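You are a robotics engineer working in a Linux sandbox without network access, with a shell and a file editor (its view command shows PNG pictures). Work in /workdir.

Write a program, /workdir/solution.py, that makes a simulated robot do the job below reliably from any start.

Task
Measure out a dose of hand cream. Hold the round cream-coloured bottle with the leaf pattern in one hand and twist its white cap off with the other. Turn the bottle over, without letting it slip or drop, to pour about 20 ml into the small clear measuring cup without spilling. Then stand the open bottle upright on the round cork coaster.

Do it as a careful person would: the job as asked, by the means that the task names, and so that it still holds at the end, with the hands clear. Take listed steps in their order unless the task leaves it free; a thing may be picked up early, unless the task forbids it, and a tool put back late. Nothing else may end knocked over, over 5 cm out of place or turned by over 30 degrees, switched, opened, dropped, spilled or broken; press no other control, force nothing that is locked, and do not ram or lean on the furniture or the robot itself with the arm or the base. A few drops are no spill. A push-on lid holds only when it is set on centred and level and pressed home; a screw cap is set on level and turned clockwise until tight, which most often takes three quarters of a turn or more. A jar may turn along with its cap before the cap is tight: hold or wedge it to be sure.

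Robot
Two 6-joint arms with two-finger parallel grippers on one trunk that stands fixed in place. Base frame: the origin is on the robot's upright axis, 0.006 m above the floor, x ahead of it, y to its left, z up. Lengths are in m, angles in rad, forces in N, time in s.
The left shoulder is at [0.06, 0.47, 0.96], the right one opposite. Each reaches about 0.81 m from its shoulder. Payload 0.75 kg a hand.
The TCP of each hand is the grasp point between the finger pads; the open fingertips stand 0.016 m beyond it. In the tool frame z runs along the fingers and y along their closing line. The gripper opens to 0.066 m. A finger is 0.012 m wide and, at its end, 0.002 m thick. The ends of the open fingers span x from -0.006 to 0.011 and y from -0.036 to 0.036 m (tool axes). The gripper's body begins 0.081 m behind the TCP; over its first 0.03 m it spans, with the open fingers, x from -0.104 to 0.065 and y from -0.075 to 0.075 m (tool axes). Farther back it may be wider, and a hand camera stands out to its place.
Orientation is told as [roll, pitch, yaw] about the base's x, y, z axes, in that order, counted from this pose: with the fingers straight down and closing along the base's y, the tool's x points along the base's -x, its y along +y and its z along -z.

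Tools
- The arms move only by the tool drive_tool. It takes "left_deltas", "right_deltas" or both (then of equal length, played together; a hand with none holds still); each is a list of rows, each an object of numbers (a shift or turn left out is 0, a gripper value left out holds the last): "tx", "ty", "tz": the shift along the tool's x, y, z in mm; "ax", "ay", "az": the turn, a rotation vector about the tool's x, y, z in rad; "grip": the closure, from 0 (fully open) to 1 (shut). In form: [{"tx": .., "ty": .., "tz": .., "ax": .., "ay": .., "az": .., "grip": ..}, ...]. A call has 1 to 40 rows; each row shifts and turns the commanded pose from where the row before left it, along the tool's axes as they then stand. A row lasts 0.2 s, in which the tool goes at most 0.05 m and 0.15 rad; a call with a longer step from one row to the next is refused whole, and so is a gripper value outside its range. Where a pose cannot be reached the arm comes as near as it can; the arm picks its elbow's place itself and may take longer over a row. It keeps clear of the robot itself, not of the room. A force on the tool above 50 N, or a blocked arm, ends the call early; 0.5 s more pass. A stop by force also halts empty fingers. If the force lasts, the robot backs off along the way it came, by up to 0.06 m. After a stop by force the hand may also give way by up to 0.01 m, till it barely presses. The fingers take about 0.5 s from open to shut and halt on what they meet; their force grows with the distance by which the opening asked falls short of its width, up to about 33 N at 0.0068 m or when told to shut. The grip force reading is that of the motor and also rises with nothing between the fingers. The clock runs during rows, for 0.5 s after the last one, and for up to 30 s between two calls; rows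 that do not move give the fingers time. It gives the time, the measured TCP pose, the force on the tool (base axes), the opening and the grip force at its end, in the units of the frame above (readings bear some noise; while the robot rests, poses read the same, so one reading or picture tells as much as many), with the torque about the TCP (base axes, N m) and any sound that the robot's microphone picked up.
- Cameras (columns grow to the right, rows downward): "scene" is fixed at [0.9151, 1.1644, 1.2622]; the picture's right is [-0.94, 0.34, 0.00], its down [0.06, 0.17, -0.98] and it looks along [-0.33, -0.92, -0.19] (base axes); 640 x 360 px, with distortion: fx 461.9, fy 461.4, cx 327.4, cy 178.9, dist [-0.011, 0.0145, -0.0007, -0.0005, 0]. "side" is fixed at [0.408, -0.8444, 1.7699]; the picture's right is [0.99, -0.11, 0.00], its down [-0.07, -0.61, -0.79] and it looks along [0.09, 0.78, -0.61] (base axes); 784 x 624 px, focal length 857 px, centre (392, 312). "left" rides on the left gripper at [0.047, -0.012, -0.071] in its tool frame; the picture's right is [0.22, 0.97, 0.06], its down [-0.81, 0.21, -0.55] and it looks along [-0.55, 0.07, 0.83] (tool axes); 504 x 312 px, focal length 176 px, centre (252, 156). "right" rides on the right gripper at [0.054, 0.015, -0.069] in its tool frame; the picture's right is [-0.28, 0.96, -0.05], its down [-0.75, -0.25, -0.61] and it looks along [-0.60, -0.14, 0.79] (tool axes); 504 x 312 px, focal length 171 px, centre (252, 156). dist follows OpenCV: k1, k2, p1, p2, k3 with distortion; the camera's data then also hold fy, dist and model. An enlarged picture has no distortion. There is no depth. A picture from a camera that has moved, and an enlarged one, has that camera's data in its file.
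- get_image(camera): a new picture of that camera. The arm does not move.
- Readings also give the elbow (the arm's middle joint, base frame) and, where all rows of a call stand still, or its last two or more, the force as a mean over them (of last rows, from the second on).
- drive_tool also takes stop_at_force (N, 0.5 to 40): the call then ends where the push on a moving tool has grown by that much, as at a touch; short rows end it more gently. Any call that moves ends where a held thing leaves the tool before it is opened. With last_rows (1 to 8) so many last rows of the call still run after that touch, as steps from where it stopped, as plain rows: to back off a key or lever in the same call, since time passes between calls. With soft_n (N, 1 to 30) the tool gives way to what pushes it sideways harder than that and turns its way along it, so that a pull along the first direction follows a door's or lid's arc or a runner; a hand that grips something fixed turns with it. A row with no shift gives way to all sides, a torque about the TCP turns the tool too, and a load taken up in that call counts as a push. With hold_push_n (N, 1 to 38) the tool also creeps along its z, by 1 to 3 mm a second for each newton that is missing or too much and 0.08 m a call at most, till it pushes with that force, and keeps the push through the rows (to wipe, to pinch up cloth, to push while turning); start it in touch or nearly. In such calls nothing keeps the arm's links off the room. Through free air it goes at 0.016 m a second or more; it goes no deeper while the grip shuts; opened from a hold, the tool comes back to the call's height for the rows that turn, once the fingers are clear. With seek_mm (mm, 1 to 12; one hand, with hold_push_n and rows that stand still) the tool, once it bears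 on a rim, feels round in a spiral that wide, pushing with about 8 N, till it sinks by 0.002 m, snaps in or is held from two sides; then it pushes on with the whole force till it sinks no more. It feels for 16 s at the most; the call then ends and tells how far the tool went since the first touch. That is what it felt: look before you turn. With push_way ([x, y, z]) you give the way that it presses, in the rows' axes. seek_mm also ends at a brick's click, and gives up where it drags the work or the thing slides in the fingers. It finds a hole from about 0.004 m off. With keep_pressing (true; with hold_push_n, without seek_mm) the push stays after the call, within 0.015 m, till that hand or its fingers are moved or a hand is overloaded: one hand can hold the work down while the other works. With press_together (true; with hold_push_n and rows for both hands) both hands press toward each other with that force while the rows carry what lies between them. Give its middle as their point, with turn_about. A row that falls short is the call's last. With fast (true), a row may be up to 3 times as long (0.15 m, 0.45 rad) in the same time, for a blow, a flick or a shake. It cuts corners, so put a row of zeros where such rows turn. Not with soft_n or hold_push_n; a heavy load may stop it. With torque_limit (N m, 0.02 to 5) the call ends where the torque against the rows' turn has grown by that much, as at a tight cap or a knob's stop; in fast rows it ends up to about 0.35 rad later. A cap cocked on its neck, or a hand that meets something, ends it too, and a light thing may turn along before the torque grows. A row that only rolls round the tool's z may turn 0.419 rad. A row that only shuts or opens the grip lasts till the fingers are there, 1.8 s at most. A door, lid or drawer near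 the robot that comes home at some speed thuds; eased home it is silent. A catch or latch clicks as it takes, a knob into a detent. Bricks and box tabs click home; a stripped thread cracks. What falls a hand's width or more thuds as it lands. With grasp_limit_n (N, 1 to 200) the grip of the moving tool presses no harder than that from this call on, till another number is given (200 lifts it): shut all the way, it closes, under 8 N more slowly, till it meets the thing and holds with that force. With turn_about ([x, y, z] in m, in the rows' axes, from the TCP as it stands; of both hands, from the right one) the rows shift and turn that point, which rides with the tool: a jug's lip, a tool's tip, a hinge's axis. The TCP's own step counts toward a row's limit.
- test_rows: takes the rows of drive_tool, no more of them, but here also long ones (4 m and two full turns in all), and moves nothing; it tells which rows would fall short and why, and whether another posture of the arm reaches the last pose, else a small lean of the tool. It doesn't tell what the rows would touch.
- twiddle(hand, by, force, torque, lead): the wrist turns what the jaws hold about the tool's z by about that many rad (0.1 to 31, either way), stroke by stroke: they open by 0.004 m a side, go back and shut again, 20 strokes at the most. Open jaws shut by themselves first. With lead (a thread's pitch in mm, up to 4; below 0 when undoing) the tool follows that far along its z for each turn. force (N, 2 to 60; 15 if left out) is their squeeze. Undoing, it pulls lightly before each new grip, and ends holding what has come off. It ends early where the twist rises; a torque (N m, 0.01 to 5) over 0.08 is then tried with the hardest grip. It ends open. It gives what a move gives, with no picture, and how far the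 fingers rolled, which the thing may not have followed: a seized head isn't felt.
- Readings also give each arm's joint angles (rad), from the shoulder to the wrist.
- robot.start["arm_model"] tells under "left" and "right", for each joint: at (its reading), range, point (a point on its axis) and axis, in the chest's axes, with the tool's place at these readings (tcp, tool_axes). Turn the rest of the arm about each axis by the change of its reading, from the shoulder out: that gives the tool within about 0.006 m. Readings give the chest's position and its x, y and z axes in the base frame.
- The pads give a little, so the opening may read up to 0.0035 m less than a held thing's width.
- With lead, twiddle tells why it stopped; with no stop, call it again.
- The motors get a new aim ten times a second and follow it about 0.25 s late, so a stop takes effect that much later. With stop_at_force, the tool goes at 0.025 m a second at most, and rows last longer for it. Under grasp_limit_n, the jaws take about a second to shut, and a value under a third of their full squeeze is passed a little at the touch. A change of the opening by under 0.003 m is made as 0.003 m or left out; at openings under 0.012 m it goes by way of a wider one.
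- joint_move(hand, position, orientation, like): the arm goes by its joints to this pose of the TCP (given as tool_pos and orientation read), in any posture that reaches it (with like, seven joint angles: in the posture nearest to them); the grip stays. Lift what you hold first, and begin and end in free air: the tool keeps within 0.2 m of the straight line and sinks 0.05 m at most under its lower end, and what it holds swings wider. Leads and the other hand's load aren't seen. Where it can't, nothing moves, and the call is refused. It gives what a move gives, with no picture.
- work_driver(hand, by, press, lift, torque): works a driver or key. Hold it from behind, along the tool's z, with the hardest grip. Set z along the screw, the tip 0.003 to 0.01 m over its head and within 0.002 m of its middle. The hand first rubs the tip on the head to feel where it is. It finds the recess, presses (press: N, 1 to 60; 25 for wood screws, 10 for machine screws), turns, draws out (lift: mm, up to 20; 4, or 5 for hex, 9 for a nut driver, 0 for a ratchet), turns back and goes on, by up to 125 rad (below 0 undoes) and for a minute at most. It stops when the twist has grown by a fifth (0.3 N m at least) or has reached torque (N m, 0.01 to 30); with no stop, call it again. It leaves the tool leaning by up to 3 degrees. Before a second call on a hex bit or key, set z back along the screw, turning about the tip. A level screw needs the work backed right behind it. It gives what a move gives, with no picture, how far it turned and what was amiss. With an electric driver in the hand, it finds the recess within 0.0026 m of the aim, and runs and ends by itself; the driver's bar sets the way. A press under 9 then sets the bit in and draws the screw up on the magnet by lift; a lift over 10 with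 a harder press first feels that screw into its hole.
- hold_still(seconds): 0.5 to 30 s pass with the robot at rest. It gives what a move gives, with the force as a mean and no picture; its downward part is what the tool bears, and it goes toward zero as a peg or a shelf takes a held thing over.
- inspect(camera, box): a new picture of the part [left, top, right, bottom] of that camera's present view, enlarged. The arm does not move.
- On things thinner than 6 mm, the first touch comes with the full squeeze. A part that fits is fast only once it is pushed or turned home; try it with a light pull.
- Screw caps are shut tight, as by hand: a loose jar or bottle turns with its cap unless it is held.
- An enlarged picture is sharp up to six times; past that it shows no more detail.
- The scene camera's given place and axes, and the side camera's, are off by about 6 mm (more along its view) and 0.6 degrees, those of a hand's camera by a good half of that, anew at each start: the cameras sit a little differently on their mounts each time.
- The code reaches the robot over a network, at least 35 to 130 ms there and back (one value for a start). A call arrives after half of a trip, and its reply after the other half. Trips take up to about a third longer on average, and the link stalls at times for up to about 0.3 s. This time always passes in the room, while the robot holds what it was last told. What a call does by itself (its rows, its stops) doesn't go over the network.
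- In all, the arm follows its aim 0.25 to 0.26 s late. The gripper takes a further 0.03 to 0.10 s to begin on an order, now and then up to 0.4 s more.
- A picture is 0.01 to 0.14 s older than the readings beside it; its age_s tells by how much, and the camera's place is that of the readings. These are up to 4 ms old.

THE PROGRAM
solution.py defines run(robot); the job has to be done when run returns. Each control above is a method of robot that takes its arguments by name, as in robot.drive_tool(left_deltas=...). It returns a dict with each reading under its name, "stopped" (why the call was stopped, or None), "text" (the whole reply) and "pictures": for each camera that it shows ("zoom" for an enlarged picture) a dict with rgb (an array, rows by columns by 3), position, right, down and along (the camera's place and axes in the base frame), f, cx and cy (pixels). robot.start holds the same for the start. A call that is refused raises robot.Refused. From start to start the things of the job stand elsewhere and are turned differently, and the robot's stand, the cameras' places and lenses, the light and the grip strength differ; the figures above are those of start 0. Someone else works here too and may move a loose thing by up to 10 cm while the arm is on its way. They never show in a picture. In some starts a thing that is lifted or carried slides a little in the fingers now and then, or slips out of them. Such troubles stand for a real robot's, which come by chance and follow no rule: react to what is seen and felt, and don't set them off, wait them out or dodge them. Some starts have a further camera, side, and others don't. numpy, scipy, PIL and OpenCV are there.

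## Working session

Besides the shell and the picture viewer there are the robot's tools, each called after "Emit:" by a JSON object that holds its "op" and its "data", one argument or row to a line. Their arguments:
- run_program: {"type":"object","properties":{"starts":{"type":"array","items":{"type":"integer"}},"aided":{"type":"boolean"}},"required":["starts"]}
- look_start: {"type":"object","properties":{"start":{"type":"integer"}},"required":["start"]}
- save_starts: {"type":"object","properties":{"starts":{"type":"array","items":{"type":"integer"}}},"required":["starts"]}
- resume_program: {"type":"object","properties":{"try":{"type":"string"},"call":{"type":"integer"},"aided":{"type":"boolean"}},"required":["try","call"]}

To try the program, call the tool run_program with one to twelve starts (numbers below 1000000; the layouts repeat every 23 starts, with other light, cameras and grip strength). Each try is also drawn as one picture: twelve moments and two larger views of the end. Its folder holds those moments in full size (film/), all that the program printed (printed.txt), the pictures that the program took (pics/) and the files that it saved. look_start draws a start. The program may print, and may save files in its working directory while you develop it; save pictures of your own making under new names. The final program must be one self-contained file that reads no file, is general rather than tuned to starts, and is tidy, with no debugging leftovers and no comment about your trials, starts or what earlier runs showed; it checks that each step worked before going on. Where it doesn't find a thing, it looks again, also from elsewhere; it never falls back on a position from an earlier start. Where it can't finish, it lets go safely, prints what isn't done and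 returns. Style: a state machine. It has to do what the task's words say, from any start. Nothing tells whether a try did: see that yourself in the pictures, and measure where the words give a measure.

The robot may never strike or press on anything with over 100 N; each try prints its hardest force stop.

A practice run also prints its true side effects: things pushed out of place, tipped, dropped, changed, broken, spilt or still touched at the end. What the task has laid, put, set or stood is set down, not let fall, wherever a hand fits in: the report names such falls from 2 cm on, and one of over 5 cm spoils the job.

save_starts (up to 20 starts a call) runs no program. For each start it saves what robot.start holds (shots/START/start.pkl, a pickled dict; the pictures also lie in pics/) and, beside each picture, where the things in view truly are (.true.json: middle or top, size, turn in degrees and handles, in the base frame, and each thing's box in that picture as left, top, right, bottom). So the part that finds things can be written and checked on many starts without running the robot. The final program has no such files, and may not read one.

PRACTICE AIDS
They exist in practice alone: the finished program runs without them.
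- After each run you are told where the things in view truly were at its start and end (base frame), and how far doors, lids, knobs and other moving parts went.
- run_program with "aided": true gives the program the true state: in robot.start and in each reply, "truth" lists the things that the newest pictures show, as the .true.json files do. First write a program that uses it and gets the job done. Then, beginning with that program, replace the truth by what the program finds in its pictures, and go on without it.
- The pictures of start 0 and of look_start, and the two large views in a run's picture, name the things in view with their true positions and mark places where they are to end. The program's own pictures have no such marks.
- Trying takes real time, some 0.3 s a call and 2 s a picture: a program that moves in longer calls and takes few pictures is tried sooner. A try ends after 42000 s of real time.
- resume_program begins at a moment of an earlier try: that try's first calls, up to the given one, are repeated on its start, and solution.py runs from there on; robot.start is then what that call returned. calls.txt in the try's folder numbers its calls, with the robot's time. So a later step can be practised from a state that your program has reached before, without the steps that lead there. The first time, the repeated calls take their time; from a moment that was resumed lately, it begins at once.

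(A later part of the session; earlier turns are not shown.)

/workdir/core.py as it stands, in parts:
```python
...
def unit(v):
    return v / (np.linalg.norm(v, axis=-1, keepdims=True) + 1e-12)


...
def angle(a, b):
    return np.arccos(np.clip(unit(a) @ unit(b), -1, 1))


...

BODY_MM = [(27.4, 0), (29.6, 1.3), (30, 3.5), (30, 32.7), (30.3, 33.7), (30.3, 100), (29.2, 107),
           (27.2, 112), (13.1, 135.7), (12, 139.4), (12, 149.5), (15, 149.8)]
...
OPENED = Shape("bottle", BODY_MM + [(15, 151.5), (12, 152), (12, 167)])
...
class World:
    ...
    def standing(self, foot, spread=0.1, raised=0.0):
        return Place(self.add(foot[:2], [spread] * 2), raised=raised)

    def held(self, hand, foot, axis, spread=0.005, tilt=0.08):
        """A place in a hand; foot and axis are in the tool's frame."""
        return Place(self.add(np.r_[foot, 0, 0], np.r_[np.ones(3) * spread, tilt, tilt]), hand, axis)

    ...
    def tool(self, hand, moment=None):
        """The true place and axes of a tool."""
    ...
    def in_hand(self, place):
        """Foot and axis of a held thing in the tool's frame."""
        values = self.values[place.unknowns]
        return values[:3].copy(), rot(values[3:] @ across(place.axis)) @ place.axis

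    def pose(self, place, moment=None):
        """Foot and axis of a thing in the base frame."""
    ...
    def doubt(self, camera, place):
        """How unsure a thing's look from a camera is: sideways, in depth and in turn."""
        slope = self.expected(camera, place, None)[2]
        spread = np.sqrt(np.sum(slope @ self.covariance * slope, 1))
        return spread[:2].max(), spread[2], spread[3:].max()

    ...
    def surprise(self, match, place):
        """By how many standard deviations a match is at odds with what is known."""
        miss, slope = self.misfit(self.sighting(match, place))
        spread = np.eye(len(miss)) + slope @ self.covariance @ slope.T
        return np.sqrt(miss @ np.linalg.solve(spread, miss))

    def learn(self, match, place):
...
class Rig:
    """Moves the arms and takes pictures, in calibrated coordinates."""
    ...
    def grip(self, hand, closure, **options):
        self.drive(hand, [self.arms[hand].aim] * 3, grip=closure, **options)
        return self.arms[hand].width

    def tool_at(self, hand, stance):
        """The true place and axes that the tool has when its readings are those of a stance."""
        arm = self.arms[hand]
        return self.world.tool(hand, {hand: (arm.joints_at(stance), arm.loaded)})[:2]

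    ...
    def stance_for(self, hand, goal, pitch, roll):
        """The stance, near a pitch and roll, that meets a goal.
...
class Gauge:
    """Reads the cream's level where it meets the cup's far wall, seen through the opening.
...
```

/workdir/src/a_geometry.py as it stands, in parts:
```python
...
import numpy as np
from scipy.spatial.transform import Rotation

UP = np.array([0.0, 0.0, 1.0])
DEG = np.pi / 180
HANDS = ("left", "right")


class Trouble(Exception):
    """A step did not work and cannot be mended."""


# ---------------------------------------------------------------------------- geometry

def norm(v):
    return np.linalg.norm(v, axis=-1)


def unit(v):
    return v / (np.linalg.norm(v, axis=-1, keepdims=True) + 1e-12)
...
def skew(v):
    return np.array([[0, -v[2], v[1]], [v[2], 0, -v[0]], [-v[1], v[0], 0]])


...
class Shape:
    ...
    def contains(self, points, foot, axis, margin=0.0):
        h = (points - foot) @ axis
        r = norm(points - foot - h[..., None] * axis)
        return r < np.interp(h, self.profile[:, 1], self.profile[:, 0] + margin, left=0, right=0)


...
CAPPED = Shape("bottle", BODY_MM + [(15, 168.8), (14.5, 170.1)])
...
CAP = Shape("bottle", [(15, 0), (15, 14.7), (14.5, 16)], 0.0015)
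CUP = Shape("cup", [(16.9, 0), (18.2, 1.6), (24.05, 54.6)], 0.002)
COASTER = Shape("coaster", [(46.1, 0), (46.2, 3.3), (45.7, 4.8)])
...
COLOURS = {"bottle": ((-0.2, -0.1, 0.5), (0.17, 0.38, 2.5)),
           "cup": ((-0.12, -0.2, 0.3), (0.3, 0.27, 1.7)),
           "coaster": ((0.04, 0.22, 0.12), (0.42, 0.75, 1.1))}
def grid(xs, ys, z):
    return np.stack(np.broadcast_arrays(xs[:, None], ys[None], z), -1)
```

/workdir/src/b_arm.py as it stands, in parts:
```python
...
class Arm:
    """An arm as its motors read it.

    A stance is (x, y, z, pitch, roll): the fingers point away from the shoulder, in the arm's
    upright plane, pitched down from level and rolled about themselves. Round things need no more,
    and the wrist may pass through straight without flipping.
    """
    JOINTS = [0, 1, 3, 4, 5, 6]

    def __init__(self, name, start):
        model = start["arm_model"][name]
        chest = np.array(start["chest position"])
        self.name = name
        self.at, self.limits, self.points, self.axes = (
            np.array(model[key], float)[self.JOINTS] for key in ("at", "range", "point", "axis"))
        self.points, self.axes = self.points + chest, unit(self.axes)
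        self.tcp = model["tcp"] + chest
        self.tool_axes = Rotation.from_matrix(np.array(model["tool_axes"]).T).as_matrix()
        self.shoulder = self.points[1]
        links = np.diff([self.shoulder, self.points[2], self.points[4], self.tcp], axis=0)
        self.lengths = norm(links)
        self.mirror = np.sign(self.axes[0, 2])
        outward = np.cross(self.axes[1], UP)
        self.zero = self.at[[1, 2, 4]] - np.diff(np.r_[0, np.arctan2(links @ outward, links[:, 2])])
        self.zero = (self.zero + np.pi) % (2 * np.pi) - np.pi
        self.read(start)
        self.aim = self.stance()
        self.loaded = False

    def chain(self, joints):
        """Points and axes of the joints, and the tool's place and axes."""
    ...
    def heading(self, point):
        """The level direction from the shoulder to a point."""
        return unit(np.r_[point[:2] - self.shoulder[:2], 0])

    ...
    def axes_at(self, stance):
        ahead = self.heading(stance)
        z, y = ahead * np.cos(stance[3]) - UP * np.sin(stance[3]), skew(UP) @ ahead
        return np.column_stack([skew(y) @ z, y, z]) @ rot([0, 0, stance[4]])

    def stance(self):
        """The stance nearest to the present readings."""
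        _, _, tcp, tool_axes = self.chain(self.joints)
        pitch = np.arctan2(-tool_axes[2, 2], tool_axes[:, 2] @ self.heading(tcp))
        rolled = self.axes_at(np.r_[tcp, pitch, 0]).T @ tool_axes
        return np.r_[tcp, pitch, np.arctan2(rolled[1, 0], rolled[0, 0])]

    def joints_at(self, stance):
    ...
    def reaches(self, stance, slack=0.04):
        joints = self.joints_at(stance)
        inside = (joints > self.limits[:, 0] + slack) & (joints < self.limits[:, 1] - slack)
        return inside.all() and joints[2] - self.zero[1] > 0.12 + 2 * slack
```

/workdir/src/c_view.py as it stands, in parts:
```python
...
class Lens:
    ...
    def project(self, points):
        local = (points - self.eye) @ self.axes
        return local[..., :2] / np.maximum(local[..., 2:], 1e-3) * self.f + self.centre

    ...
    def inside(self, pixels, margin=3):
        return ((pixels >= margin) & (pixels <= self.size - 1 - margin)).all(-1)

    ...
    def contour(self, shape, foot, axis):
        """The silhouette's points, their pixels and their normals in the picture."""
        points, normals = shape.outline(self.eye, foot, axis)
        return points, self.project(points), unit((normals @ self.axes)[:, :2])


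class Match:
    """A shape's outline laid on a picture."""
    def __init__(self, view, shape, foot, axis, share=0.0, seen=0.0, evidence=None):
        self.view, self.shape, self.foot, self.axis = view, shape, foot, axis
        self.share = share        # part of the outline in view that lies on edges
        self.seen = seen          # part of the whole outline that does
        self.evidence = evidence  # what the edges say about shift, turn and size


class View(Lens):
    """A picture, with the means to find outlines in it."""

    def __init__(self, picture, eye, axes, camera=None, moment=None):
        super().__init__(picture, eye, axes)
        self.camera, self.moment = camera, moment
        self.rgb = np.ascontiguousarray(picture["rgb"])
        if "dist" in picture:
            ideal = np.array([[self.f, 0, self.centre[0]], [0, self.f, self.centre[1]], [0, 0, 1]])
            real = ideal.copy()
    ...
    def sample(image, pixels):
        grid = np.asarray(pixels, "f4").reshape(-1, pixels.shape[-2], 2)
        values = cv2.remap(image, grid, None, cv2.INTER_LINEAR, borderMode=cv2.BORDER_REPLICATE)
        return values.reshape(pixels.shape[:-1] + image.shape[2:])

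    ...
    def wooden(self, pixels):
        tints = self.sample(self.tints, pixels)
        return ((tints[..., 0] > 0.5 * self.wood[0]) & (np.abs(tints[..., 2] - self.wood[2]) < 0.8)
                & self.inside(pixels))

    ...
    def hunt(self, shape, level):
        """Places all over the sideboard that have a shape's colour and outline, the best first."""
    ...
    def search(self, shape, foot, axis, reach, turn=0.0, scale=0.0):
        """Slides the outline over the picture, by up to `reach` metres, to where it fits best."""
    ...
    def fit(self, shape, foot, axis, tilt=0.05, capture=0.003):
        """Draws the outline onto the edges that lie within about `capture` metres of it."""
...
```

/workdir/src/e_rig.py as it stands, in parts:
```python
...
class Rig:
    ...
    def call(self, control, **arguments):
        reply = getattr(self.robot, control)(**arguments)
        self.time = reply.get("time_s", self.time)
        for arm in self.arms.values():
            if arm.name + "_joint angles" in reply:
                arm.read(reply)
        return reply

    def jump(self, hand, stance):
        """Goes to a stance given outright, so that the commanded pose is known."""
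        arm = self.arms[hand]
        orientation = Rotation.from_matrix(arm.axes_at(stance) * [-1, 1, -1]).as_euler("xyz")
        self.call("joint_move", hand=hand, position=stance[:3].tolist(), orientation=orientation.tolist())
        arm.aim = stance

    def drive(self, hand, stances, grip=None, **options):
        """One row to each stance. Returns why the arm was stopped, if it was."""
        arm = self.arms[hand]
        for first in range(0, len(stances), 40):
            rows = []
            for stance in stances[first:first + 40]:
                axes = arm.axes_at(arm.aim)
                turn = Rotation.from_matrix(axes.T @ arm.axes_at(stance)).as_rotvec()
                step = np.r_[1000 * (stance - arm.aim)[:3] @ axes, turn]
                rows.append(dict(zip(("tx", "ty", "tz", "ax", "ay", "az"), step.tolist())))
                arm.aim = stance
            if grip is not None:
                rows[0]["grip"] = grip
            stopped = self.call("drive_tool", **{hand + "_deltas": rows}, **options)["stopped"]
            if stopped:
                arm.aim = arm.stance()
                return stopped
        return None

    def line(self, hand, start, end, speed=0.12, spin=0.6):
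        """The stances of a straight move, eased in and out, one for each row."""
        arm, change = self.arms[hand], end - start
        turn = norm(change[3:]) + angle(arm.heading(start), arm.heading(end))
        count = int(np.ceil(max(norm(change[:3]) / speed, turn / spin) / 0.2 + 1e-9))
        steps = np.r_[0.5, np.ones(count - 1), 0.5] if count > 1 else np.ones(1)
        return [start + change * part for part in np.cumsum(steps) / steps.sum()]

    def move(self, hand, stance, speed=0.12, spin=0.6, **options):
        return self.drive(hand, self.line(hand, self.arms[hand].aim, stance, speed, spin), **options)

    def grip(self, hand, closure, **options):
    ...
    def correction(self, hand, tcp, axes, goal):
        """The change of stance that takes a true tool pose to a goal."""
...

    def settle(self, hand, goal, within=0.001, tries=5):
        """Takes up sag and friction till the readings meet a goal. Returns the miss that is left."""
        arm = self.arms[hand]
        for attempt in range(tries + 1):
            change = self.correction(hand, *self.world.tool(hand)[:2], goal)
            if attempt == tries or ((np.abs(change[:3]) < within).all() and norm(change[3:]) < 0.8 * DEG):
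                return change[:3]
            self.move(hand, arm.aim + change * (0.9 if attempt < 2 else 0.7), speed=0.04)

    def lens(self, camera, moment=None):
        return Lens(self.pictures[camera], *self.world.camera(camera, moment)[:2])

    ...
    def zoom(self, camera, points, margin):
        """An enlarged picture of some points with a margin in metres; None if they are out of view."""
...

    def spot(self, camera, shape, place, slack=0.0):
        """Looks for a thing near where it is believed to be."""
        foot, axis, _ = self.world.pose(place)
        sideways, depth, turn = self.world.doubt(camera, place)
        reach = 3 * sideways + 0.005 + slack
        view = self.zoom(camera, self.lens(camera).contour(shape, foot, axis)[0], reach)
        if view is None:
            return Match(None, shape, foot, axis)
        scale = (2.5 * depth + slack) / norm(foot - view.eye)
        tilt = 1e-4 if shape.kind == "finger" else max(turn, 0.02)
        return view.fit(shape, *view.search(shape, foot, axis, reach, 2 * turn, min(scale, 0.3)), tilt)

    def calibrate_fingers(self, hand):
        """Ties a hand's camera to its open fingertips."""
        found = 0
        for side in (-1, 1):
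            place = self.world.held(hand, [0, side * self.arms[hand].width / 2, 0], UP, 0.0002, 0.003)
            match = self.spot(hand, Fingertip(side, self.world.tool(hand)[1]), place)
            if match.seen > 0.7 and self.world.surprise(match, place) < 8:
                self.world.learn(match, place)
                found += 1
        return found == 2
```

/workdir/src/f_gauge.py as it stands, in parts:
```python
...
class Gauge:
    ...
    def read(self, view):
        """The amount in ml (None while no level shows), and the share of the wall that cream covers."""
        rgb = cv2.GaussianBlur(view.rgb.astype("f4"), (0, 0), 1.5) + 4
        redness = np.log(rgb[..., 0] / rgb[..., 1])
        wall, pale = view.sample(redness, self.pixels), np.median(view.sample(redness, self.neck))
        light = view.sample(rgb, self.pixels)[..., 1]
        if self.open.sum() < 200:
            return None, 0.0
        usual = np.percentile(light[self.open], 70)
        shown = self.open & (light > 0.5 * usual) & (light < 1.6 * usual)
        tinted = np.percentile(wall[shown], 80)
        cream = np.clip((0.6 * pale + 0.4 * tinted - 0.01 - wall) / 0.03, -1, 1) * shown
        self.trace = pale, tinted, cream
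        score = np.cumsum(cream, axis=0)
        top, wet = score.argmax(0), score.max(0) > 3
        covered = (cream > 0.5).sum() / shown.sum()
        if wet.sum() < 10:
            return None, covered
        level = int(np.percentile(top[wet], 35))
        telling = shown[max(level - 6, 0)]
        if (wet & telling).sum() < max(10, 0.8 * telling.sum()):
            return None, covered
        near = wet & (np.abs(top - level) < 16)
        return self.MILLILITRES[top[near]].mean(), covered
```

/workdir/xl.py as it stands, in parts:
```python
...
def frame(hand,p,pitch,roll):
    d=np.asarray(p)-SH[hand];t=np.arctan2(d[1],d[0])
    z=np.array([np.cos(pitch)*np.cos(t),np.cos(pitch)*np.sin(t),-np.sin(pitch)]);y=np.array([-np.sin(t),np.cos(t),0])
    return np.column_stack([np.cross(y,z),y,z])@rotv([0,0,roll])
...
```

```bash
cd /workdir && python3 - <<'E'
p='src/a_geometry.py';s=open(p).read()
s=s.replace('''class Trouble(Exception):
    """A step did not work and cannot be mended."""
''','''class Trouble(Exception):
    """A step did not work."""


class Moved(Trouble):
    """A thing, named by the argument, is not where the running step took it to be."""


class Slipped(Trouble):
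    """The bottle has left the fingers."""
''')
s=s.replace('HANDS = ("left", "right")\n','HANDS = ("left", "right")\nOTHER = {"left": "right", "right": "left"}\nSIDE = {"left": 1, "right": -1}\n')
open(p,'w').write(s)

p='src/b_arm.py';s=open(p).read()
s=s.replace('''    JOINTS = [0, 1, 3, 4, 5, 6]
''','''    JOINTS = [0, 1, 3, 4, 5, 6]
    # Reading less command of each joint in degrees: empty and loaded, after turning forth and back.
    LAGS = (((-0.1, 0.2, 0.1, 0, -0.1, -0.3), (0.2, 1.3, 0.7, 0, 0.3, 0.3)),
            ((-0.1, 0.6, 0.3, 0, 0.1, -0.6), (0.2, 2.6, 1.1, 0, 0.5, 0.3)))
''')
s=s.replace('''        self.loaded = False
''','''        self.loaded = False
        self.lags = np.array(self.LAGS) * DEG
''')
s=s.replace('''    def stance(self):
        """The stance nearest to the present readings."""
        _, _, tcp, tool_axes = self.chain(self.joints)''','''    def stance(self, joints=None):
        """The stance nearest to some joint angles, or to the present readings."""
        _, _, tcp, tool_axes = self.chain(self.joints if joints is None else joints)''')
s+='''
    def aim_for(self, stance):
        """The command under which sag and friction leave the readings at a stance."""
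        wanted, now = self.joints_at(stance), self.joints_at(self.stance())
        forth, back = self.lags[int(self.loaded)]
        lag = np.clip(now - self.joints_at(self.aim), forth - 0.5 * DEG, back + DEG)
        lag = np.where(wanted - now > 0.1 * DEG, np.minimum(lag, forth), lag)
        lag = np.where(wanted - now < -0.1 * DEG, np.maximum(lag, back), lag)
        return self.stance(wanted - lag)

    def note_lags(self, before):
        """Learns the lags of the joints that have turned freely since an earlier stance."""
        now = self.joints_at(self.stance())
        turned, lag = now - self.joints_at(before), now - self.joints_at(self.aim)
        lags, usual = self.lags[int(self.loaded)], np.array(self.LAGS[int(self.loaded)]) * DEG
        telling = np.array([turned > 0.3 * DEG, turned < -0.3 * DEG])
        telling &= np.abs(lag - usual) < 0.3 * DEG + 0.8 * np.ptp(usual, axis=0)
        lags += 0.6 * telling * (lag - lags)
'''
open(p,'w').write(s)

p='src/c_view.py';s=open(p).read()
s=s.replace('''        self.evidence = evidence  # what the edges say about shift, turn and size
''','''        self.evidence = evidence  # what the edges say about shift, turn and size

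    def holds(self, seen):
        """Whether enough of the outline was found, round something of the right hue."""
        if self.seen < seen or self.share < 0.6:
            return False
        pixels = self.view.contour(self.shape, self.foot, self.axis)[1]
        pixels = 0.7 * pixels + 0.3 * self.view.project(self.foot + self.axis * self.shape.height / 2)
        hues = self.view.sample(self.view.tints, pixels)[self.view.inside(pixels), :2]
        low, high = np.array(COLOURS[self.shape.kind])[:, :2]
        return np.sum(((hues > low - 0.05) & (hues < high + 0.08)).all(1)) > 0.4 * len(hues)
''')
open(p,'w').write(s)

p='src/e_rig.py';s=open(p).read()
a=s.index('    def jump(');b=s.index('    def line(')
s=s[:a]+'''    def jump(self, hand, stance):
        """Goes to a stance given outright, so that the commanded pose is known."""
        arm = self.arms[hand]
        orientation = Rotation.from_matrix(arm.axes_at(stance) * [-1, 1, -1]).as_euler("xyz")
        try:
            reply = self.call("joint_move", hand=hand, position=stance[:3].tolist(),
                              orientation=orientation.tolist(),
                              like=np.insert(arm.joints_at(stance), 2, 0).tolist())
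        except self.robot.Refused:
            self.move(hand, stance)
            return
        arm.aim, arm.sure = (arm.stance(), False) if reply["stopped"] else (stance, True)

    def drive(self, hand, stances, grip=None, **options):
        """One row to each stance. Returns why the arm was stopped, if it was."""
        arm, stopped = self.arms[hand], None
        for first in range(0, len(stances), 40):
            rows = []
            for stance in stances[first:first + 40]:
                axes = arm.axes_at(arm.aim)
                turn = Rotation.from_matrix(axes.T @ arm.axes_at(stance)).as_rotvec()
                step = np.r_[1000 * (stance - arm.aim)[:3] @ axes, turn]
                rows.append(dict(zip(("tx", "ty", "tz", "ax", "ay", "az"), step.tolist())))
                arm.aim = stance
            if grip is not None:
                rows[0]["grip"] = grip
            reply = self.call("drive_tool", **{hand + "_deltas": rows}, **options)
            stopped = reply["stopped"] or ("out of reach" if "short by" in reply["text"] else None)
            if stopped:
                arm.aim, arm.sure = arm.stance(), False
                break
        if any(arm.loaded and arm.width < 0.04 for arm in self.arms.values()):
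            raise Slipped("the bottle slipped")
        return stopped

'''+s[b:]
s=s.replace('''    def move(self, hand, stance, speed=0.12, spin=0.6, **options):
        return self.drive(hand, self.line(hand, self.arms[hand].aim, stance, speed, spin), **options)
''','''    def move(self, hand, aim, speed=0.12, spin=0.6, **options):
        """Takes the commanded pose to an aim, but never so far that the elbow straightens."""
        arm = self.arms[hand]
        for less in np.arange(0, 0.012, 0.002):
            end = aim - np.r_[less * arm.heading(aim), 0, 0]
            if arm.reaches(end, 0.005):
                return self.drive(hand, self.line(hand, arm.aim, end, speed, spin), **options)
        raise Trouble(f"a pose is out of the {hand} arm's reach")

    def go(self, hand, stance, speed=0.12, spin=0.6, **options):
        """Takes the readings to a stance through free air."""
        arm = self.arms[hand]
        before = arm.stance()
        stopped = self.move(hand, arm.aim_for(stance), speed, spin, **options)
        if stopped:
            raise Trouble(stopped)
        arm.note_lags(before)
''')
a=s.index('    def settle(');b=s.index('    def lens(')
s=s[:a]+'''    def settle(self, hand, goal, within=0.002, tries=3):
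        """Corrects till the readings meet a goal, twice as closely sideways. Returns the miss left."""
        arm = self.arms[hand]
        for attempt in range(tries + 1):
            change = self.correction(hand, *self.world.tool(hand)[:2], goal)
            miss = goal[1] - self.point(hand, goal[0])
            sideways = abs(miss @ skew(UP) @ arm.heading(arm.aim))
            if attempt == tries or (norm(miss) < within and sideways < within / 2
                                    and norm(change[3:]) < 1.2 * DEG):
                return miss
            self.go(hand, arm.stance() + change * (1.0 if attempt < 2 else 0.7), speed=0.05)

    def point(self, hand, point):
        """Where a point of a tool's frame truly is."""
        tcp, axes, _ = self.world.tool(hand)
        return tcp + axes @ point

'''+s[b:]
open(p,'w').write(s)
p='src/b_arm.py';s=open(p).read()
s=s.replace('''        self.aim = self.stance()
        self.loaded = False
''','''        self.aim = self.stance()  # the commanded stance
        self.sure = False         # whether that is known exactly
        self.loaded = False       # whether the hand bears the bottle
''');open(p,'w').write(s)
p='src/f_gauge.py';s=open(p).read()
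s=s.replace("        self.trace = pale, tinted, cream\n","");open(p,'w').write(s)
E
cat > src/g_scene.py <<'E'


# ---------------------------------------------------------------------------- what stands where

class Board:
    """A map of the sideboard: where bare wood lies, and where something tall may stand."""
    CELL = 0.01

    def __init__(self, views, table, bottle):
        self.cells = grid(np.arange(0.3, 0.9, self.CELL), np.arange(-0.7, 0.7, self.CELL), table)
        wood = norm(self.cells - bottle) < CAPPED.radius + 0.015
        low = (norm(self.cells - bottle) < 0.08) | (self.cells[..., 0] < 0.37)
        top = wood.copy()
        for view in views:
            seen = view.wooden(view.project(self.cells))
            wood |= seen
            low |= seen | view.wooden(view.project(self.cells + 0.07 * UP))
            # From ahead of the edge, the wooden front passes for more top; from above it cannot.
            ahead, aside, _ = np.moveaxis(view.eye - self.cells, -1, 0)
            top |= ndimage.binary_opening(seen & (ahead - 0.2 * np.abs(aside) > -0.03))
        bare = wood & np.logical_or.accumulate(top, axis=0)
        self.margin = ndimage.distance_transform_edt(np.pad(bare, 1))[1:-1, 1:-1] * self.CELL
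        self.tall = self.cells[ndimage.binary_opening(~low)]

    def spots(self, margin, near):
        """Points with bare wood round them, the nearest to a given one first."""
        spots = self.cells[::2, ::2][self.margin[::2, ::2] >= margin]
        return spots[np.argsort(norm((spots - near)[:, :2]))]

    def clears(self, balls):
        gaps = norm(balls[:, None, :2] - self.tall[:, :2]) - balls[:, 3:]
        return (gaps > 0.01).all()


class Things:
    """Finds the bottle, the cup and the coaster, and keeps track of them and of the cap."""

    def __init__(self, rig):
        self.rig, self.world = rig, rig.world
        self.shapes = {"bottle": CAPPED, "cup": CUP, "coaster": COASTER, "cap": CAP}
        self.places = {}

    def foot(self, kind):
        return self.world.pose(self.places[kind])[0]

    def behind_bottle(self, eye, point):
        if "bottle" not in self.places:
            return False
        foot, axis, _ = self.world.pose(self.places["bottle"])
        return CAPPED.contains(np.linspace(point, eye, 200), foot, axis, 0.005).any()

    def find(self, kind, views):
        """Hunts for a standing thing in whole pictures, and checks each lead in an enlarged one."""
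        shape = self.shapes[kind]
        leads = [(score + 0.15 * (view.camera not in HANDS), foot, view)
                 for view in views for score, foot in view.hunt(shape, self.world.table)
                 if score > 0.3 and not self.behind_bottle(view.eye, foot + UP * shape.height / 2)]
        for _, foot, view in sorted(leads, key=lambda lead: -lead[0])[:4]:
            place = self.world.standing(foot, 0.1)
            match = self.rig.spot(view.camera, shape, place, within=0.02)
            if match.holds(0.75) and self.world.surprise(match, place) < 8:
                self.world.learn(match, place)
                self.places[kind] = place
                return True
        return False

    def observe(self, camera, kind):
        """Whether a camera shows a thing about where it is believed to be; follows small shifts."""
        place = self.places[kind]
        vague = self.world.doubt(camera, place)[0] > 0.008
        match = self.rig.spot(camera, self.shapes[kind], place)
        if not match.holds(0.7 if vague else 0.5):
            return False
        if self.world.surprise(match, place) > 8:
            if match.share < 0.85 or vague:
                return False
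            place = self.loosen(kind)
        self.world.learn(match, place)
        return True

    def loosen(self, kind, spread=0.008):
        """Allows for a thing's having shifted a little."""
        old = self.places[kind]
        if old.hand:
            self.places[kind] = self.world.held(old.hand, *self.world.in_hand(old), spread, 15 * spread)
        else:
            self.places[kind] = self.world.standing(self.foot(kind), spread, old.raised)
        return self.places[kind]

    def confirm(self, kind, hand, looks=1):
        """Whether some camera, the given hand's first, still shows a thing at its place."""
        seen = 0
        for camera in [hand, OTHER[hand]] + self.rig.fixed_cameras[::-1]:
            if seen < looks and camera != self.places[kind].hand:
                seen += self.observe(camera, kind)
        return seen > 0

    def gap(self, balls, kinds=("cup", "cap")):
        """The least distance between some balls (x, y, z, radius) and standing things."""
        gaps = [1.0]
        for kind in kinds:
            if kind in self.places and not self.places[kind].hand:
                shape, offsets = self.shapes[kind], balls[:, :3] - self.foot(kind)
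                outside = np.column_stack([norm(offsets[:, :2]) - shape.radius, offsets[:, 2] - shape.height])
                gaps.append(np.min(norm(np.maximum(outside, 0)) - balls[:, 3]))
        return min(gaps)
E
python3 - <<'E'
p='/workdir/src/e_rig.py';s=open(p).read()
a=s.index('    def spot(');b=s.index('    def calibrate_fingers(')
s=s[:a]+'''    def spot(self, camera, shape, place, within=0.15):
        """Looks for a thing near where it is believed to be."""
        foot, axis, _ = self.world.pose(place)
        sideways, depth, turn = self.world.doubt(camera, place)
        reach = min(3 * sideways + 0.008, within)
        view = self.zoom(camera, self.lens(camera).contour(shape, foot, axis)[0], reach)
        if view is None:
            return Match(None, shape, foot, axis)
        scale = min(2.5 * depth, 3 * within) / norm(foot - view.eye)
        tilt = 1e-4 if shape.kind == "finger" else max(turn, 0.02)
        return view.fit(shape, *view.search(shape, foot, axis, reach, 2 * turn, min(scale, 0.3)), tilt)

'''+s[b:]
open(p,'w').write(s)
p='/workdir/src/a_geometry.py';s=open(p).read()
s=s.replace("from scipy.spatial","from scipy import ndimage\nfrom scipy.spatial");open(p,'w').write(s)
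E
```

```text
(no output)
```

```bash
cd /workdir && python3 - <<'E'
p='src/a_geometry.py';s=open(p).read()
s=s.replace('''BODY_MM = [''','''class PartlyHidden:
    """A shape whose outline leaves out what the bottle hides, unless that is most of it."""

    def __init__(self, shape, bottle):
        self.shape, self.bottle = shape, bottle
        self.kind, self.radius, self.height = shape.kind, shape.radius, shape.height

    def outline(self, eye, foot, axis):
        points, normals = self.shape.outline(eye, foot, axis)
        sight = np.linspace(points, points + (eye - points) * min(1, 0.35 / norm(eye - foot)), 60)
        free = ~CAPPED.contains(sight, *self.bottle, margin=0.002).any(0)
        return (points[free], normals[free]) if free.mean() > 0.45 else (points, normals)


BODY_MM = [''')
open(p,'w').write(s)
p='src/g_scene.py';s=open(p).read()
s=s.replace('''    def behind_bottle(self''','''    def visible(self, kind):
        """A thing's shape, less what the bottle hides of it."""
        if kind == "bottle" or "bottle" not in self.places:
            return self.shapes[kind]
        return PartlyHidden(self.shapes[kind], self.world.pose(self.places["bottle"])[:2])

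    def behind_bottle(self''')
s=s.replace("match = self.rig.spot(camera, self.shapes[kind], place)","match = self.rig.spot(camera, self.visible(kind), place)")
open(p,'w').write(s)
E
cat > src/h_hands.py <<'E'


# ---------------------------------------------------------------------------- handling the bottle

FLAT = 8 * DEG  # the pitch of a grasp that leaves the cap free for the other hand
GRASP_PITCHES = (FLAT, 18 * DEG, 28 * DEG, 38 * DEG)
CENTRE = np.array([0.52, 0.0, 0.0])  # both arms reach here with ease

# Balls (x, y, z, radius in mm) that fill one side of a gripper and its wrist, in the tool's frame.
HALF_GRIPPER = np.array([(3, 34, 10, 7), (3, 37, -10, 11), (0, 42, -35, 15), (0, 50, -65, 22),
                         (0, 50, -100, 27), (38, 18, -95, 25), (-85, 15, -112, 35), (0, 0, -115, 42),
                         (0, 0, -160, 42), (0, 0, -205, 45), (0, 0, -270, 40)]) / 1000
GRIPPER = np.vstack([HALF_GRIPPER, HALF_GRIPPER * [1, -1, 1, 1]])


def planned_hold(pitch):
    """The bottle's foot and axis in the frame of a tool that has grasped it at a pitch."""
    axis = -np.array([np.cos(pitch), 0, np.sin(pitch)])
    return np.array([0.003, 0, 0.003]) - 0.085 * axis, axis


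class Hand:
    """One arm's ways of getting about, and of picking the bottle up and setting it down."""

    def __init__(self, name, rig, things):
        self.name, self.rig, self.things = name, rig, things
        self.world, self.arm = rig.world, rig.arms[name]
        self.pitch = None  # of the present grasp on the bottle

    def hold(self):
        return self.world.in_hand(self.things.places["bottle"])

    def balls(self, stance, hold=None):
        """Balls that fill the gripper at a stance, and the bottle if a hold is given."""
        balls = GRIPPER
        if hold:
            centres = hold[0] + np.outer([0.018, 0.05, 0.09, 0.125, 0.155], hold[1])
            balls = np.vstack([balls, np.column_stack([centres, [0.034, 0.034, 0.034, 0.024, 0.018]])])
        tcp, axes = self.rig.tool_at(self.name, stance)
        return np.column_stack([tcp + balls[:, :3] @ axes.T, balls[:, 3]])

    def reaches(self, stance):
        """Whether a stance is in reach with room for corrections."""
        return all(self.arm.reaches(stance + np.r_[more * self.arm.heading(stance) + 0.03 * UP, 0, 0])
                   for more in (-0.01, 0.008))

    def upright(self, hold, foot):
        """The stance at which a held bottle is upright with its foot at a point."""
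        return self.rig.stance_for(self.name, (hold[0], foot, hold[1], UP), np.arcsin(-hold[1][2]), 0)

    def backed(self, stance, distance):
        """A stance drawn back along the fingers, as far as the arm can fold."""
        distance = min(distance, max(self.arm.distance(stance) - 0.3, 0) / max(np.cos(stance[3]), 0.01))
        return stance - np.r_[distance * self.rig.tool_at(self.name, stance)[1][:, 2], 0, 0]

    def serves(self, pitch, foot, room=0.01):
        """Whether a grasp at a pitch can take a bottle from a point, or stand it there."""
        if not 0.35 < self.arm.distance(foot) < 0.82:
            return False
        stance = self.upright(planned_hold(pitch), foot)
        way = np.linspace(stance, self.backed(stance, 0.06), 4)
        return self.reaches(stance) and min(self.things.gap(self.balls(s)) for s in way) > room

    def travel(self, stance):
        """Goes to a stance, by way of a greater height if a thing is near the straight way."""
        start, hold = self.arm.stance(), self.hold() if self.arm.loaded else None

        def gap(s):
            return self.things.gap(self.balls(s, hold), ("bottle", "cup", "cap"))

        room = min(0.025, gap(start), gap(stance)) - 0.002
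        for level in self.world.table + np.array([0, 0.14, 0.17, 0.2, 0.25, 0.3]):
            way = [np.r_[s[:2], max(s[2], level), s[3:]] for s in (start, stance)]
            if min(map(gap, np.linspace(*way, 16))) > room:
                break
        for point in way:
            if min(norm(point - start), norm(point - stance)) > 0.004:
                self.rig.go(self.name, point)
        self.rig.go(self.name, stance)

    def lookout(self, point, out=0.3, up=0.3, pitch=60, roll=0):
        """A stance high over the sideboard, facing a point."""
        return np.r_[self.arm.shoulder + self.arm.heading(point) * out + UP * up, pitch * DEG, roll * DEG]

    def watch(self, point):
        """Goes out of the other hand's way, with the camera on a point."""
        stance = self.lookout(point)
        if norm(stance - self.arm.stance()) > 0.06:
            self.travel(stance)
        if not self.arm.sure:
            self.rig.jump(self.name, stance)

    def withdraw(self):
        """Opens the fingers and draws them back from whatever is between them."""
        self.arm.loaded = False
        self.rig.grip(self.name, 0)
        self.rig.go(self.name, self.backed(self.arm.stance(), 0.06), speed=0.05)

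    def pick_up(self, pitch):
        rig, things, name = self.rig, self.things, self.name
        foot, axis = planned_hold(pitch)

        def goal(back):
            return foot + [0, 0, back] + 0.085 * axis, things.foot("bottle") + 0.085 * UP, axis, UP

        def look():
            if not things.confirm("bottle", name):
                raise Moved("bottle")

        self.travel(self.backed(rig.stance_for(name, goal(0), pitch, 0), 0.12) + [0, 0, 0.04, 18 * DEG, 0])
        look()
        for back in (0.055, 0.032, 0.016, 0):
            rig.go(name, rig.stance_for(name, goal(back), pitch, 0), speed=0.06)
            if back > 0.03:
                look()
            rig.settle(name, goal(back), 0.003 if 0 < back < 0.04 else 0.005, tries=2)
        tcp, axes, _ = self.world.tool(name)
        gripped, axis = (goal(0)[1] - tcp) @ axes * [1, 0, 1], UP @ axes
        if not 0.048 < rig.grip(name, 1) < 0.063:
            raise Moved("bottle")
        things.places["bottle"] = self.world.held(name, gripped - 0.085 * axis, axis, 0.003, 0.04)
        self.arm.loaded, self.pitch = True, pitch
        rig.go(name, self.arm.stance() + [0, 0, 0.035, 0, 0], speed=0.05)

    def hover(self, spot):
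        self.travel(self.upright(self.hold(), spot + 0.035 * UP))

    def set_down(self, spot):
        """Lowers the bottle from over a spot till it stands, and lets go."""
        rig, things, name = self.rig, self.things, self.name
        foot, axis = self.hold()
        rig.settle(name, (foot, spot + 0.022 * UP, axis, UP), 0.006)
        rig.settle(name, (foot, spot + 0.008 * UP, axis, UP), 0.005, tries=2)
        heights = [things.foot("bottle")[2]]
        while len(heights) < 3 or heights[-3] - heights[-1] > 0.004:
            if heights[-1] < spot[2] - 0.025:
                raise Trouble("nothing bears the bottle")
            rig.move(name, self.arm.aim - [0, 0, 0.006, 0, 0], speed=0.02)
            heights.append(things.foot("bottle")[2])
        things.places["bottle"] = self.world.standing(things.foot("bottle"), 0.004, spot[2] - self.world.table)
        self.withdraw()
        self.watch(spot)
E
cat > src/i_cap.py <<'E'


# ---------------------------------------------------------------------------- the cap

class Uncapper:
    """Twists the cap off with one hand while the other holds the bottle, and puts it down."""
    CAP_MIDDLE = 0.162
    LEAN, STROKE = 28 * DEG, 165 * DEG
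    AJAR = 0.25

    def __init__(self, holder, turner):
        self.holder, self.turner = holder, turner
        self.rig, self.world, self.things = holder.rig, holder.world, holder.things

    def present(self):
        """Holds the bottle between the arms, leaning towards the turning hand."""
        holder, side = self.holder, SIDE[self.turner.name]
        foot, axis = hold = holder.hold()
        for x, y, height in ((0.44, 0.04, 0.19), (0.42, 0.06, 0.19), (0.415, 0.065, 0.235)):
            target = np.array([x, side * y, self.world.table + height])
            leaning = UP * np.cos(self.LEAN) - self.turner.arm.heading(target) * np.sin(self.LEAN)
            goal = foot + axis * self.CAP_MIDDLE, target, axis, leaning
            stance = self.rig.stance_for(holder.name, goal, FLAT, 0)
            if self.things.gap(holder.balls(stance, hold)) > 0.02:
                break
        holder.travel(stance)
        self.rig.settle(holder.name, goal, 0.01, tries=2)
        self.things.confirm("bottle", self.turner.name, looks=2)

    def goal(self, back):
        foot, axis, _ = self.world.pose(self.things.places["bottle"])
        return np.array([0, 0, back]), foot + axis * self.CAP_MIDDLE, UP, -axis

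    def stance(self, back, roll):
        return self.rig.stance_for(self.turner.name, self.goal(back), np.pi / 2 - self.LEAN, roll)

    def lift(self):
        """How far the turning hand is above the cap's seat."""
        point, seat, _, down = self.goal(0)
        return (seat - self.rig.point(self.turner.name, point)) @ down

    def seize(self):
        """Shuts the fingers on the cap. Returns their opening."""
        rig, name = self.rig, self.turner.name
        rig.grip(name, 0)
        seen = 0
        for back, roll in ((0.085, 0), (0.075, self.STROKE / 2), (0.06, self.STROKE)):
            rig.go(name, self.stance(back, roll))
            seen += self.things.observe(name, "bottle")
        if not seen:
            self.things.loosen("bottle")
            raise Trouble("the bottle does not sit in the hand as it did")
        rig.grip(name, self.AJAR)
        for back in (0.035, 0.02, 0.008):
            rig.go(name, self.stance(back, self.STROKE), speed=0.04)
            rig.settle(name, self.goal(back), 0.003)
        return rig.grip(name, 1)

    def twist_off(self):
        """Returns whether the cap is in the fingers, rather than gone from the neck already."""
        rig, name, arm = self.rig, self.turner.name, self.turner.arm
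        for _ in range(4):
            width = self.seize()
            if 0.0245 < width < 0.035:
                seated = self.lift()
                rig.move(name, self.turner.backed(arm.aim, 0.006) - [0, 0, 0, 0, 2 * self.STROKE])
                for _ in range(3):
                    rig.move(name, arm.aim_for(self.turner.backed(arm.stance(), 0.015)), speed=0.04)
                    if self.lift() - seated > 0.022 and arm.width > 0.02:
                        return True
            rig.grip(name, self.AJAR)
            rig.go(name, self.stance(0.085, arm.stance()[4]), speed=0.05)
            if 0.018 < width <= 0.0245:
                return False
        raise Trouble("the cap does not come off")

    def parking(self, board):
        """A bare spot for the cap, and the steepest pitch at which the turning hand reaches it."""
        turner, holder, things = self.turner, self.holder, self.things
        in_the_way = holder.balls(holder.arm.stance(), holder.hold() if holder.arm.loaded else None)
        for spot in board.spots(0.04, np.array([0.45, 0.16 * SIDE[turner.name], 0])):
            stances = [np.r_[spot + 0.02 * UP, pitch * DEG, 0] for pitch in range(85, 55, -5)]
            stance = next((s for s in stances if turner.reaches(s + [0, 0, 0.04, 0, 0])), None)
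            if stance is None or min(norm(spot - things.foot(kind)) for kind in ("cup", "coaster")) < 0.1:
                continue
            balls = turner.balls(stance)
            apart = norm(balls[:, None, :3] - in_the_way[:, :3]) - balls[:, 3:] - in_the_way[:, 3]
            if apart.min() > 0.04 and board.clears(balls) and things.gap(balls, ("bottle", "cup")) > 0.03:
                return spot, stance[3]
        raise Trouble("there is no bare spot for the cap")

    def put_down(self, board):
        rig, turner = self.rig, self.turner
        spot, pitch = self.parking(board)

        def goal(height):
            return np.array([0, 0, 0.017]), spot + UP * (height + 0.015 * np.cos(pitch)), None, None

        turner.travel(rig.stance_for(turner.name, goal(0.05), pitch, 0))
        rig.settle(turner.name, goal(0.014), 0.006, tries=2)
        rig.settle(turner.name, goal(0), 0.004, tries=2)
        rig.grip(turner.name, self.AJAR)
        rig.go(turner.name, turner.backed(turner.arm.stance(), 0.05), speed=0.06)
        self.things.places["cap"] = self.world.standing(spot, 0.01)
        rig.grip(turner.name, 0)
E
cat > src/j_pour.py <<'E'


# ---------------------------------------------------------------------------- pouring

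DOSE_ML = 20.0


class Pourer:
    """Rolls the bottle over about its mouth, watching the level with the same hand's camera."""
    PITCH = 20 * DEG
    SAFE_TILT, FIRST_TILT, LAST_TILT = 58 * DEG, 94 * DEG, 150 * DEG

    def __init__(self, hand):
        self.hand, self.name = hand, hand.name
        self.rig, self.world, self.things = hand.rig, hand.world, hand.things

    def hold(self):
        return self.hand.hold() if self.hand.arm.loaded and self.hand.pitch == FLAT else planned_hold(FLAT)

    def goal(self, tilt):
        """The mouth over the cup, high enough for the bottle's foot and for a view of the level."""
        foot, axis = self.hold()
        height = max(0.108, OPENED.height * np.cos(tilt) + 0.06)
        return foot + axis * OPENED.height, self.things.foot("cup") + UP * height, None, None

    def stance(self, tilt):
        goal, axis = self.goal(tilt), self.hold()[1]

        def axes(pitch, roll):
            return self.rig.tool_at(self.name, np.r_[goal[1], pitch, roll])[1]

        pitch = 2 * self.PITCH + np.arcsin(axes(self.PITCH, 0)[2, 2])
        rolls = -SIDE[self.name] * np.arange(30, 171, 20) * DEG
        roll = np.interp(tilt, [angle(axes(pitch, roll) @ axis, UP) for roll in rolls], rolls)
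        return self.rig.stance_for(self.name, goal, pitch, roll)

    def peeking(self):
        """The stance at which the camera looks down into the cup, past the half-tilted bottle."""
        eye, axes = self.world.mounts[self.name]
        sight = eye + 0.19 * axes @ unit(np.array([0.78 * SIDE[self.name], -0.33, 1]))
        goal = sight, self.things.foot("cup") + UP * CUP.height / 2, None, None
        return self.rig.stance_for(self.name, goal, 36 * DEG, -SIDE[self.name] * 40 * DEG)

    def in_reach(self):
        if not 0.35 < self.hand.arm.distance(self.things.foot("cup")) < 0.82:
            return False
        return all(map(self.hand.reaches, (self.peeking(), self.stance(self.SAFE_TILT), self.stance(2.1))))

    def gauge(self):
        """The cup as the camera now shows it, the amount in it, and how much of its wall cream covers."""
        cup = self.things.foot("cup")
        view = self.rig.zoom(self.name, np.array([cup, cup + UP * 0.07]), 0.022)
        if view is None:
            raise Moved("cup")
        shape = self.things.visible("cup")
        match = view.fit(shape, *view.search(shape, cup, UP, 0.008), 0.01)
        if not match.holds(0.4):
            return None, None, 0.0
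        gauge = Gauge(view, match.foot, self.world.pose(self.things.places["bottle"])[:2])
        return (match, *gauge.read(view))

    def measure(self):
        self.hand.travel(self.peeking())
        if not self.things.confirm("cup", self.name):
            raise Moved("cup")
        return self.gauge()[1]

    def pour(self):
        rig, name = self.rig, self.name
        self.hand.travel(self.stance(self.SAFE_TILT))
        self.things.confirm("bottle", OTHER[name], looks=3)
        if not self.things.confirm("cup", name):
            raise Moved("cup")
        rig.settle(name, self.goal(self.SAFE_TILT), 0.006, tries=2)
        try:
            self.let_flow()
        finally:
            rig.move(name, self.hand.arm.aim_for(self.stance(self.SAFE_TILT)), 0.3, 1.6, fast=True)

    def let_flow(self):
        rig, name = self.rig, self.name
        tilt, readings, unseen = self.FIRST_TILT, [], 0
        rig.go(name, self.stance(tilt), spin=0.7)
        tilted = rig.time
        while tilt < self.LAST_TILT:
            match, amount, covered = self.gauge()
            unseen = 0 if match else unseen + 1
            if unseen > 2:
                raise Moved("cup")
            rate = 0.0
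            if amount is not None:
                readings = [r for r in readings if r[0] > rig.time - 1.6] + [(rig.time, amount)]
                rate = np.polyfit(*np.transpose(readings), 1)[0] if rig.time - readings[0][0] > 0.5 else 5.0
                if amount + 1.5 + 0.7 * np.clip(rate, 0, 10) >= DOSE_ML:
                    return
            if covered < 0.04 or (rate < 2 and rig.time - tilted > 1.2):
                tilt += 3 * DEG
                rig.go(name, self.stance(tilt), spin=0.3)
                tilted = rig.time
            else:
                time.sleep(0.12)
        raise Trouble("too little cream comes out")
E
cat > src/k_job.py <<'E'


# ---------------------------------------------------------------------------- the state machine

class Job:
    """Each state does a step, checks it and returns the next state."""
    KINDS = ("bottle", "cup", "coaster")
    MOST_SETBACKS = 6

    def __init__(self, robot):
        self.rig = Rig(robot)
        self.things = Things(self.rig)
        self.hands = {name: Hand(name, self.rig, self.things) for name in HANDS}
        self.board = None
        self.uncapper = None  # set while the cap is in a hand
        self.opened = self.poured = self.stood = False
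        self.pours = 0

    def run(self, state=None):
        state, setbacks = state or self.start, 0
        while state:
            try:
                state = state()
            except (Trouble, self.rig.robot.Refused) as trouble:
                print(f"{state.__name__}: {trouble!r}")
                setbacks += 1
                if state == self.give_up:
                    return
                state = self.recover if setbacks <= self.MOST_SETBACKS else self.give_up

    @property
    def holder(self):
        return next((hand for hand in self.hands.values() if hand.arm.loaded), None)

    def free_hands(self):
        busy = self.holder, self.uncapper and self.uncapper.turner
        return [hand for hand in self.hands.values() if hand not in busy]

    def search(self):
        """Finds the things whose places are not known, looking from one vantage after another."""
        for aside, out, roll in ((0, 0.3, 0), (0.3, 0.3, 0), (-0.3, 0.3, 0), (0.15, 0.42, 100), (-0.15, 0.42, 100)):
            missing = [kind for kind in self.KINDS if kind not in self.things.places]
            if not missing:
                return
            for hand in self.free_hands():
                pitch = 30 if roll else 60
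                hand.travel(hand.lookout(CENTRE + [0.1, aside, 0], out, 0.3, pitch, SIDE[hand.name] * roll))
            cameras = self.rig.fixed_cameras + [hand.name for hand in self.free_hands()]
            views = [self.rig.view(camera) for camera in cameras]
            if all([self.things.find(kind, views) for kind in missing]):
                return
        raise Trouble("not found: " + ", ".join(set(self.KINDS) - set(self.things.places)))

    def useful_grasps(self):
        """The hands and pitches of grasp with which the next step can be done, the best first."""
        cup, coaster = self.things.foot("cup"), self.things.foot("coaster")
        if self.poured:
            hands = sorted(self.hands.values(), key=lambda hand: hand.arm.distance(coaster))
            return [(hand, pitch) for pitch in GRASP_PITCHES for hand in hands if hand.serves(pitch, coaster)]
        bottle = np.r_[self.things.foot("bottle")[:2], cup[2]]
        hands = sorted(self.hands.values(), key=lambda hand: (
            hand.arm.distance(cup) - hand.serves(FLAT, bottle) - hand.serves(FLAT, coaster)))
        return [(hand, FLAT) for hand in hands if Pourer(hand).in_reach()]

    # The states

    def start(self):
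        for hand in self.hands.values():
            self.rig.jump(hand.name, hand.lookout(CENTRE + [0.1, 0, 0]))
            if hand.arm.width < 0.06:
                self.rig.grip(hand.name, 0)
            self.rig.calibrate_fingers(hand.name)
        return self.survey

    def survey(self):
        """Finds the things, and calibrates the arms by looking at them from several stances."""
        rig, things = self.rig, self.things
        self.search()
        views = []

        def look(camera):
            views.append(rig.view(camera))
            return sum(things.observe(camera, kind) for kind in self.KINDS)

        for camera in rig.fixed_cameras:
            look(camera)
        middle = np.mean([things.foot(kind) for kind in self.KINDS], 0)
        for name, hand in self.hands.items():
            seen = look(name)
            for stance in (hand.lookout(middle, 0.42, 0.24, 30, SIDE[name] * 100),
                           hand.lookout(CENTRE, 0.58, 0.25, 30, SIDE[name] * 165),
                           hand.lookout(things.foot("bottle"), 0.32, 0.23, 50)):
                hand.travel(stance)
                seen += look(name)
            if seen < 3:
                raise Trouble(f"the {name} hand's camera does not find the things")
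        for view in views:
            view.eye, view.axes, _ = rig.world.camera(view.camera, view.moment)
        self.board = Board(views, rig.world.table, things.foot("bottle"))
        return self.decide

    def decide(self):
        if not self.board:
            return self.survey
        if self.uncapper:
            return self.park_cap
        if not self.holder:
            return self.pick_up
        if (self.holder, self.holder.pitch) not in self.useful_grasps():
            return self.hand_over
        return self.stand if self.poured else self.pour if self.opened else self.uncap

    def pick_up(self):
        foot = self.things.foot("bottle")
        others = [(hand, pitch) for pitch in GRASP_PITCHES for hand in self.hands.values()]
        for hand, pitch in self.useful_grasps() + others:
            if hand.serves(pitch, foot):
                self.hands[OTHER[hand.name]].watch(foot)
                hand.pick_up(pitch)
                return self.decide
        raise Trouble("no hand can get at the bottle")

    def hand_over(self):
        """Stands the bottle where it can be taken in the way that the next step needs."""
        holder, things, grasps = self.holder, self.things, self.useful_grasps()

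        def suits(hand, pitch, spot):
            return (0.42 < hand.arm.distance(spot) < 0.74 and hand.serves(pitch, spot, 0.025)
                    and self.board.clears(hand.balls(hand.upright(planned_hold(pitch), spot))))

        for spot in self.board.spots(0.045, CENTRE):
            if (min(norm(spot - things.foot(kind)) for kind in things.places if kind != "bottle") > 0.1
                    and suits(holder, holder.pitch, spot) and any(suits(*grasp, spot) for grasp in grasps)):
                holder.hover(spot)
                things.confirm("bottle", OTHER[holder.name], looks=2)
                holder.set_down(np.r_[spot[:2], self.rig.world.table])
                return self.decide
        raise Trouble("there is no way to get the bottle to where it is needed")

    def uncap(self):
        uncapper = Uncapper(self.holder, self.hands[OTHER[self.holder.name]])
        uncapper.turner.watch(CENTRE)
        uncapper.present()
        if uncapper.twist_off():
            self.uncapper = uncapper
        self.opened, self.things.shapes["bottle"] = True, OPENED
        self.rig.go(uncapper.turner.name, uncapper.turner.backed(uncapper.turner.arm.stance(), 0.08))
        return self.decide

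    def park_cap(self):
        if self.holder:
            self.holder.travel(Pourer(self.holder).peeking())
        if self.uncapper.turner.arm.width > 0.01:
            self.uncapper.put_down(self.board)
        self.uncapper = None
        return self.decide

    def pour(self):
        pourer = Pourer(self.holder)
        self.hands[OTHER[pourer.name]].watch(self.things.foot("cup"))
        amount = pourer.measure()
        while (amount or 0) < DOSE_ML - 3:
            if self.pours == 4:
                raise Trouble("the dose falls short")
            self.pours += 1
            pourer.pour()
            amount = pourer.measure()
        print(f"The cup holds {amount:.1f} ml.")
        self.poured = True
        return self.decide

    def stand(self):
        holder, things = self.holder, self.things
        watcher = OTHER[holder.name]
        self.hands[watcher].watch(things.foot("coaster"))
        if not things.confirm("coaster", watcher):
            raise Moved("coaster")
        holder.hover(things.foot("coaster"))
        things.confirm("bottle", watcher, looks=2)
        if not things.confirm("coaster", watcher, looks=2):
            raise Moved("coaster")
        holder.set_down(things.foot("coaster") + UP * COASTER.height)
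        return self.check

    def check(self):
        for kind in ("bottle", "coaster"):
            if not self.things.confirm(kind, "left", looks=2):
                raise Moved(kind)
        self.stood = norm((self.things.foot("bottle") - self.things.foot("coaster"))[:2]) < 0.015
        return None if self.stood else self.decide

    def recover(self):
        """Gets empty hands clear, and finds anew whatever is not where it was."""
        if self.holder and self.holder.arm.width < 0.04:
            self.holder.arm.loaded = False
            del self.things.places["bottle"]
        for hand in self.free_hands():
            if hand.arm.distance(hand.arm.stance()) > 0.33 or hand.arm.width < 0.06:
                hand.withdraw()
            hand.watch(CENTRE)
        for kind in self.KINDS:
            place = self.things.places.get(kind)
            if place and not place.hand and not self.things.confirm(kind, "left"):
                del self.things.places[kind]
        self.search()
        return self.check if self.poured and not self.holder else self.decide

    def give_up(self):
        steps = {"taking the cap off": self.opened, "pouring the dose": self.poured,
                 "standing the bottle on the coaster": self.stood}
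        print("Not done: " + ", ".join(step for step, done in steps.items() if not done) + ".")
        return None


def run(robot):
    Job(robot).run()
E
sed -i '1s/^/import time\n/' src/a_geometry.py; cat src/[a-k]_*.py > core.py; python3 -c "import core"; wc -l core.py
```

```text
1548 core.py
```

```bash
cd /workdir && wc -l src/*; ls -la src; grep -c "^class" core.py; grep "^class" core.py
```

```text
  149 src/a_geometry.py
  115 src/b_arm.py
  205 src/c_view.py
  164 src/d_world.py
  183 src/e_rig.py
   55 src/f_gauge.py
  112 src/g_scene.py
  142 src/h_hands.py
  105 src/i_cap.py
  102 src/j_pour.py
  216 src/k_job.py
 1548 total
total 108
drwxr-xr-x 2 agent agent  4096 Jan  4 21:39 .
drwxr-xr-x 9 agent agent  4096 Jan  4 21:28 ..
-rw-r--r-- 1 agent agent  5974 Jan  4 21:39 a_geometry.py
-rw-r--r-- 1 agent agent  6291 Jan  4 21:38 b_arm.py
-rw-r--r-- 1 agent agent 11819 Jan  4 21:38 c_view.py
-rw-r--r-- 1 agent agent  8367 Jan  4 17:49 d_world.py
-rw-r--r-- 1 agent agent  9158 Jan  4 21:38 e_rig.py
-rw-r--r-- 1 agent agent  2824 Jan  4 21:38 f_gauge.py
-rw-r--r-- 1 agent agent  5256 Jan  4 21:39 g_scene.py
-rw-r--r-- 1 agent agent  6865 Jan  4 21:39 h_hands.py
-rw-r--r-- 1 agent agent  5184 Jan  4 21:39 i_cap.py
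-rw-r--r-- 1 agent agent  4410 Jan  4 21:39 j_pour.py
-rw-r--r-- 1 agent agent  9429 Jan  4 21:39 k_job.py
20
class Trouble(Exception):
class Moved(Trouble):
class Slipped(Trouble):
class Shape:
class Fingertip:
class PartlyHidden:
class Arm:
class Lens:
class Match:
class View(Lens):
class Place:
class World:
class Rig:
class Gauge:
class Board:
class Things:
class Hand:
class Uncapper:
class Pourer:
class Job:
```

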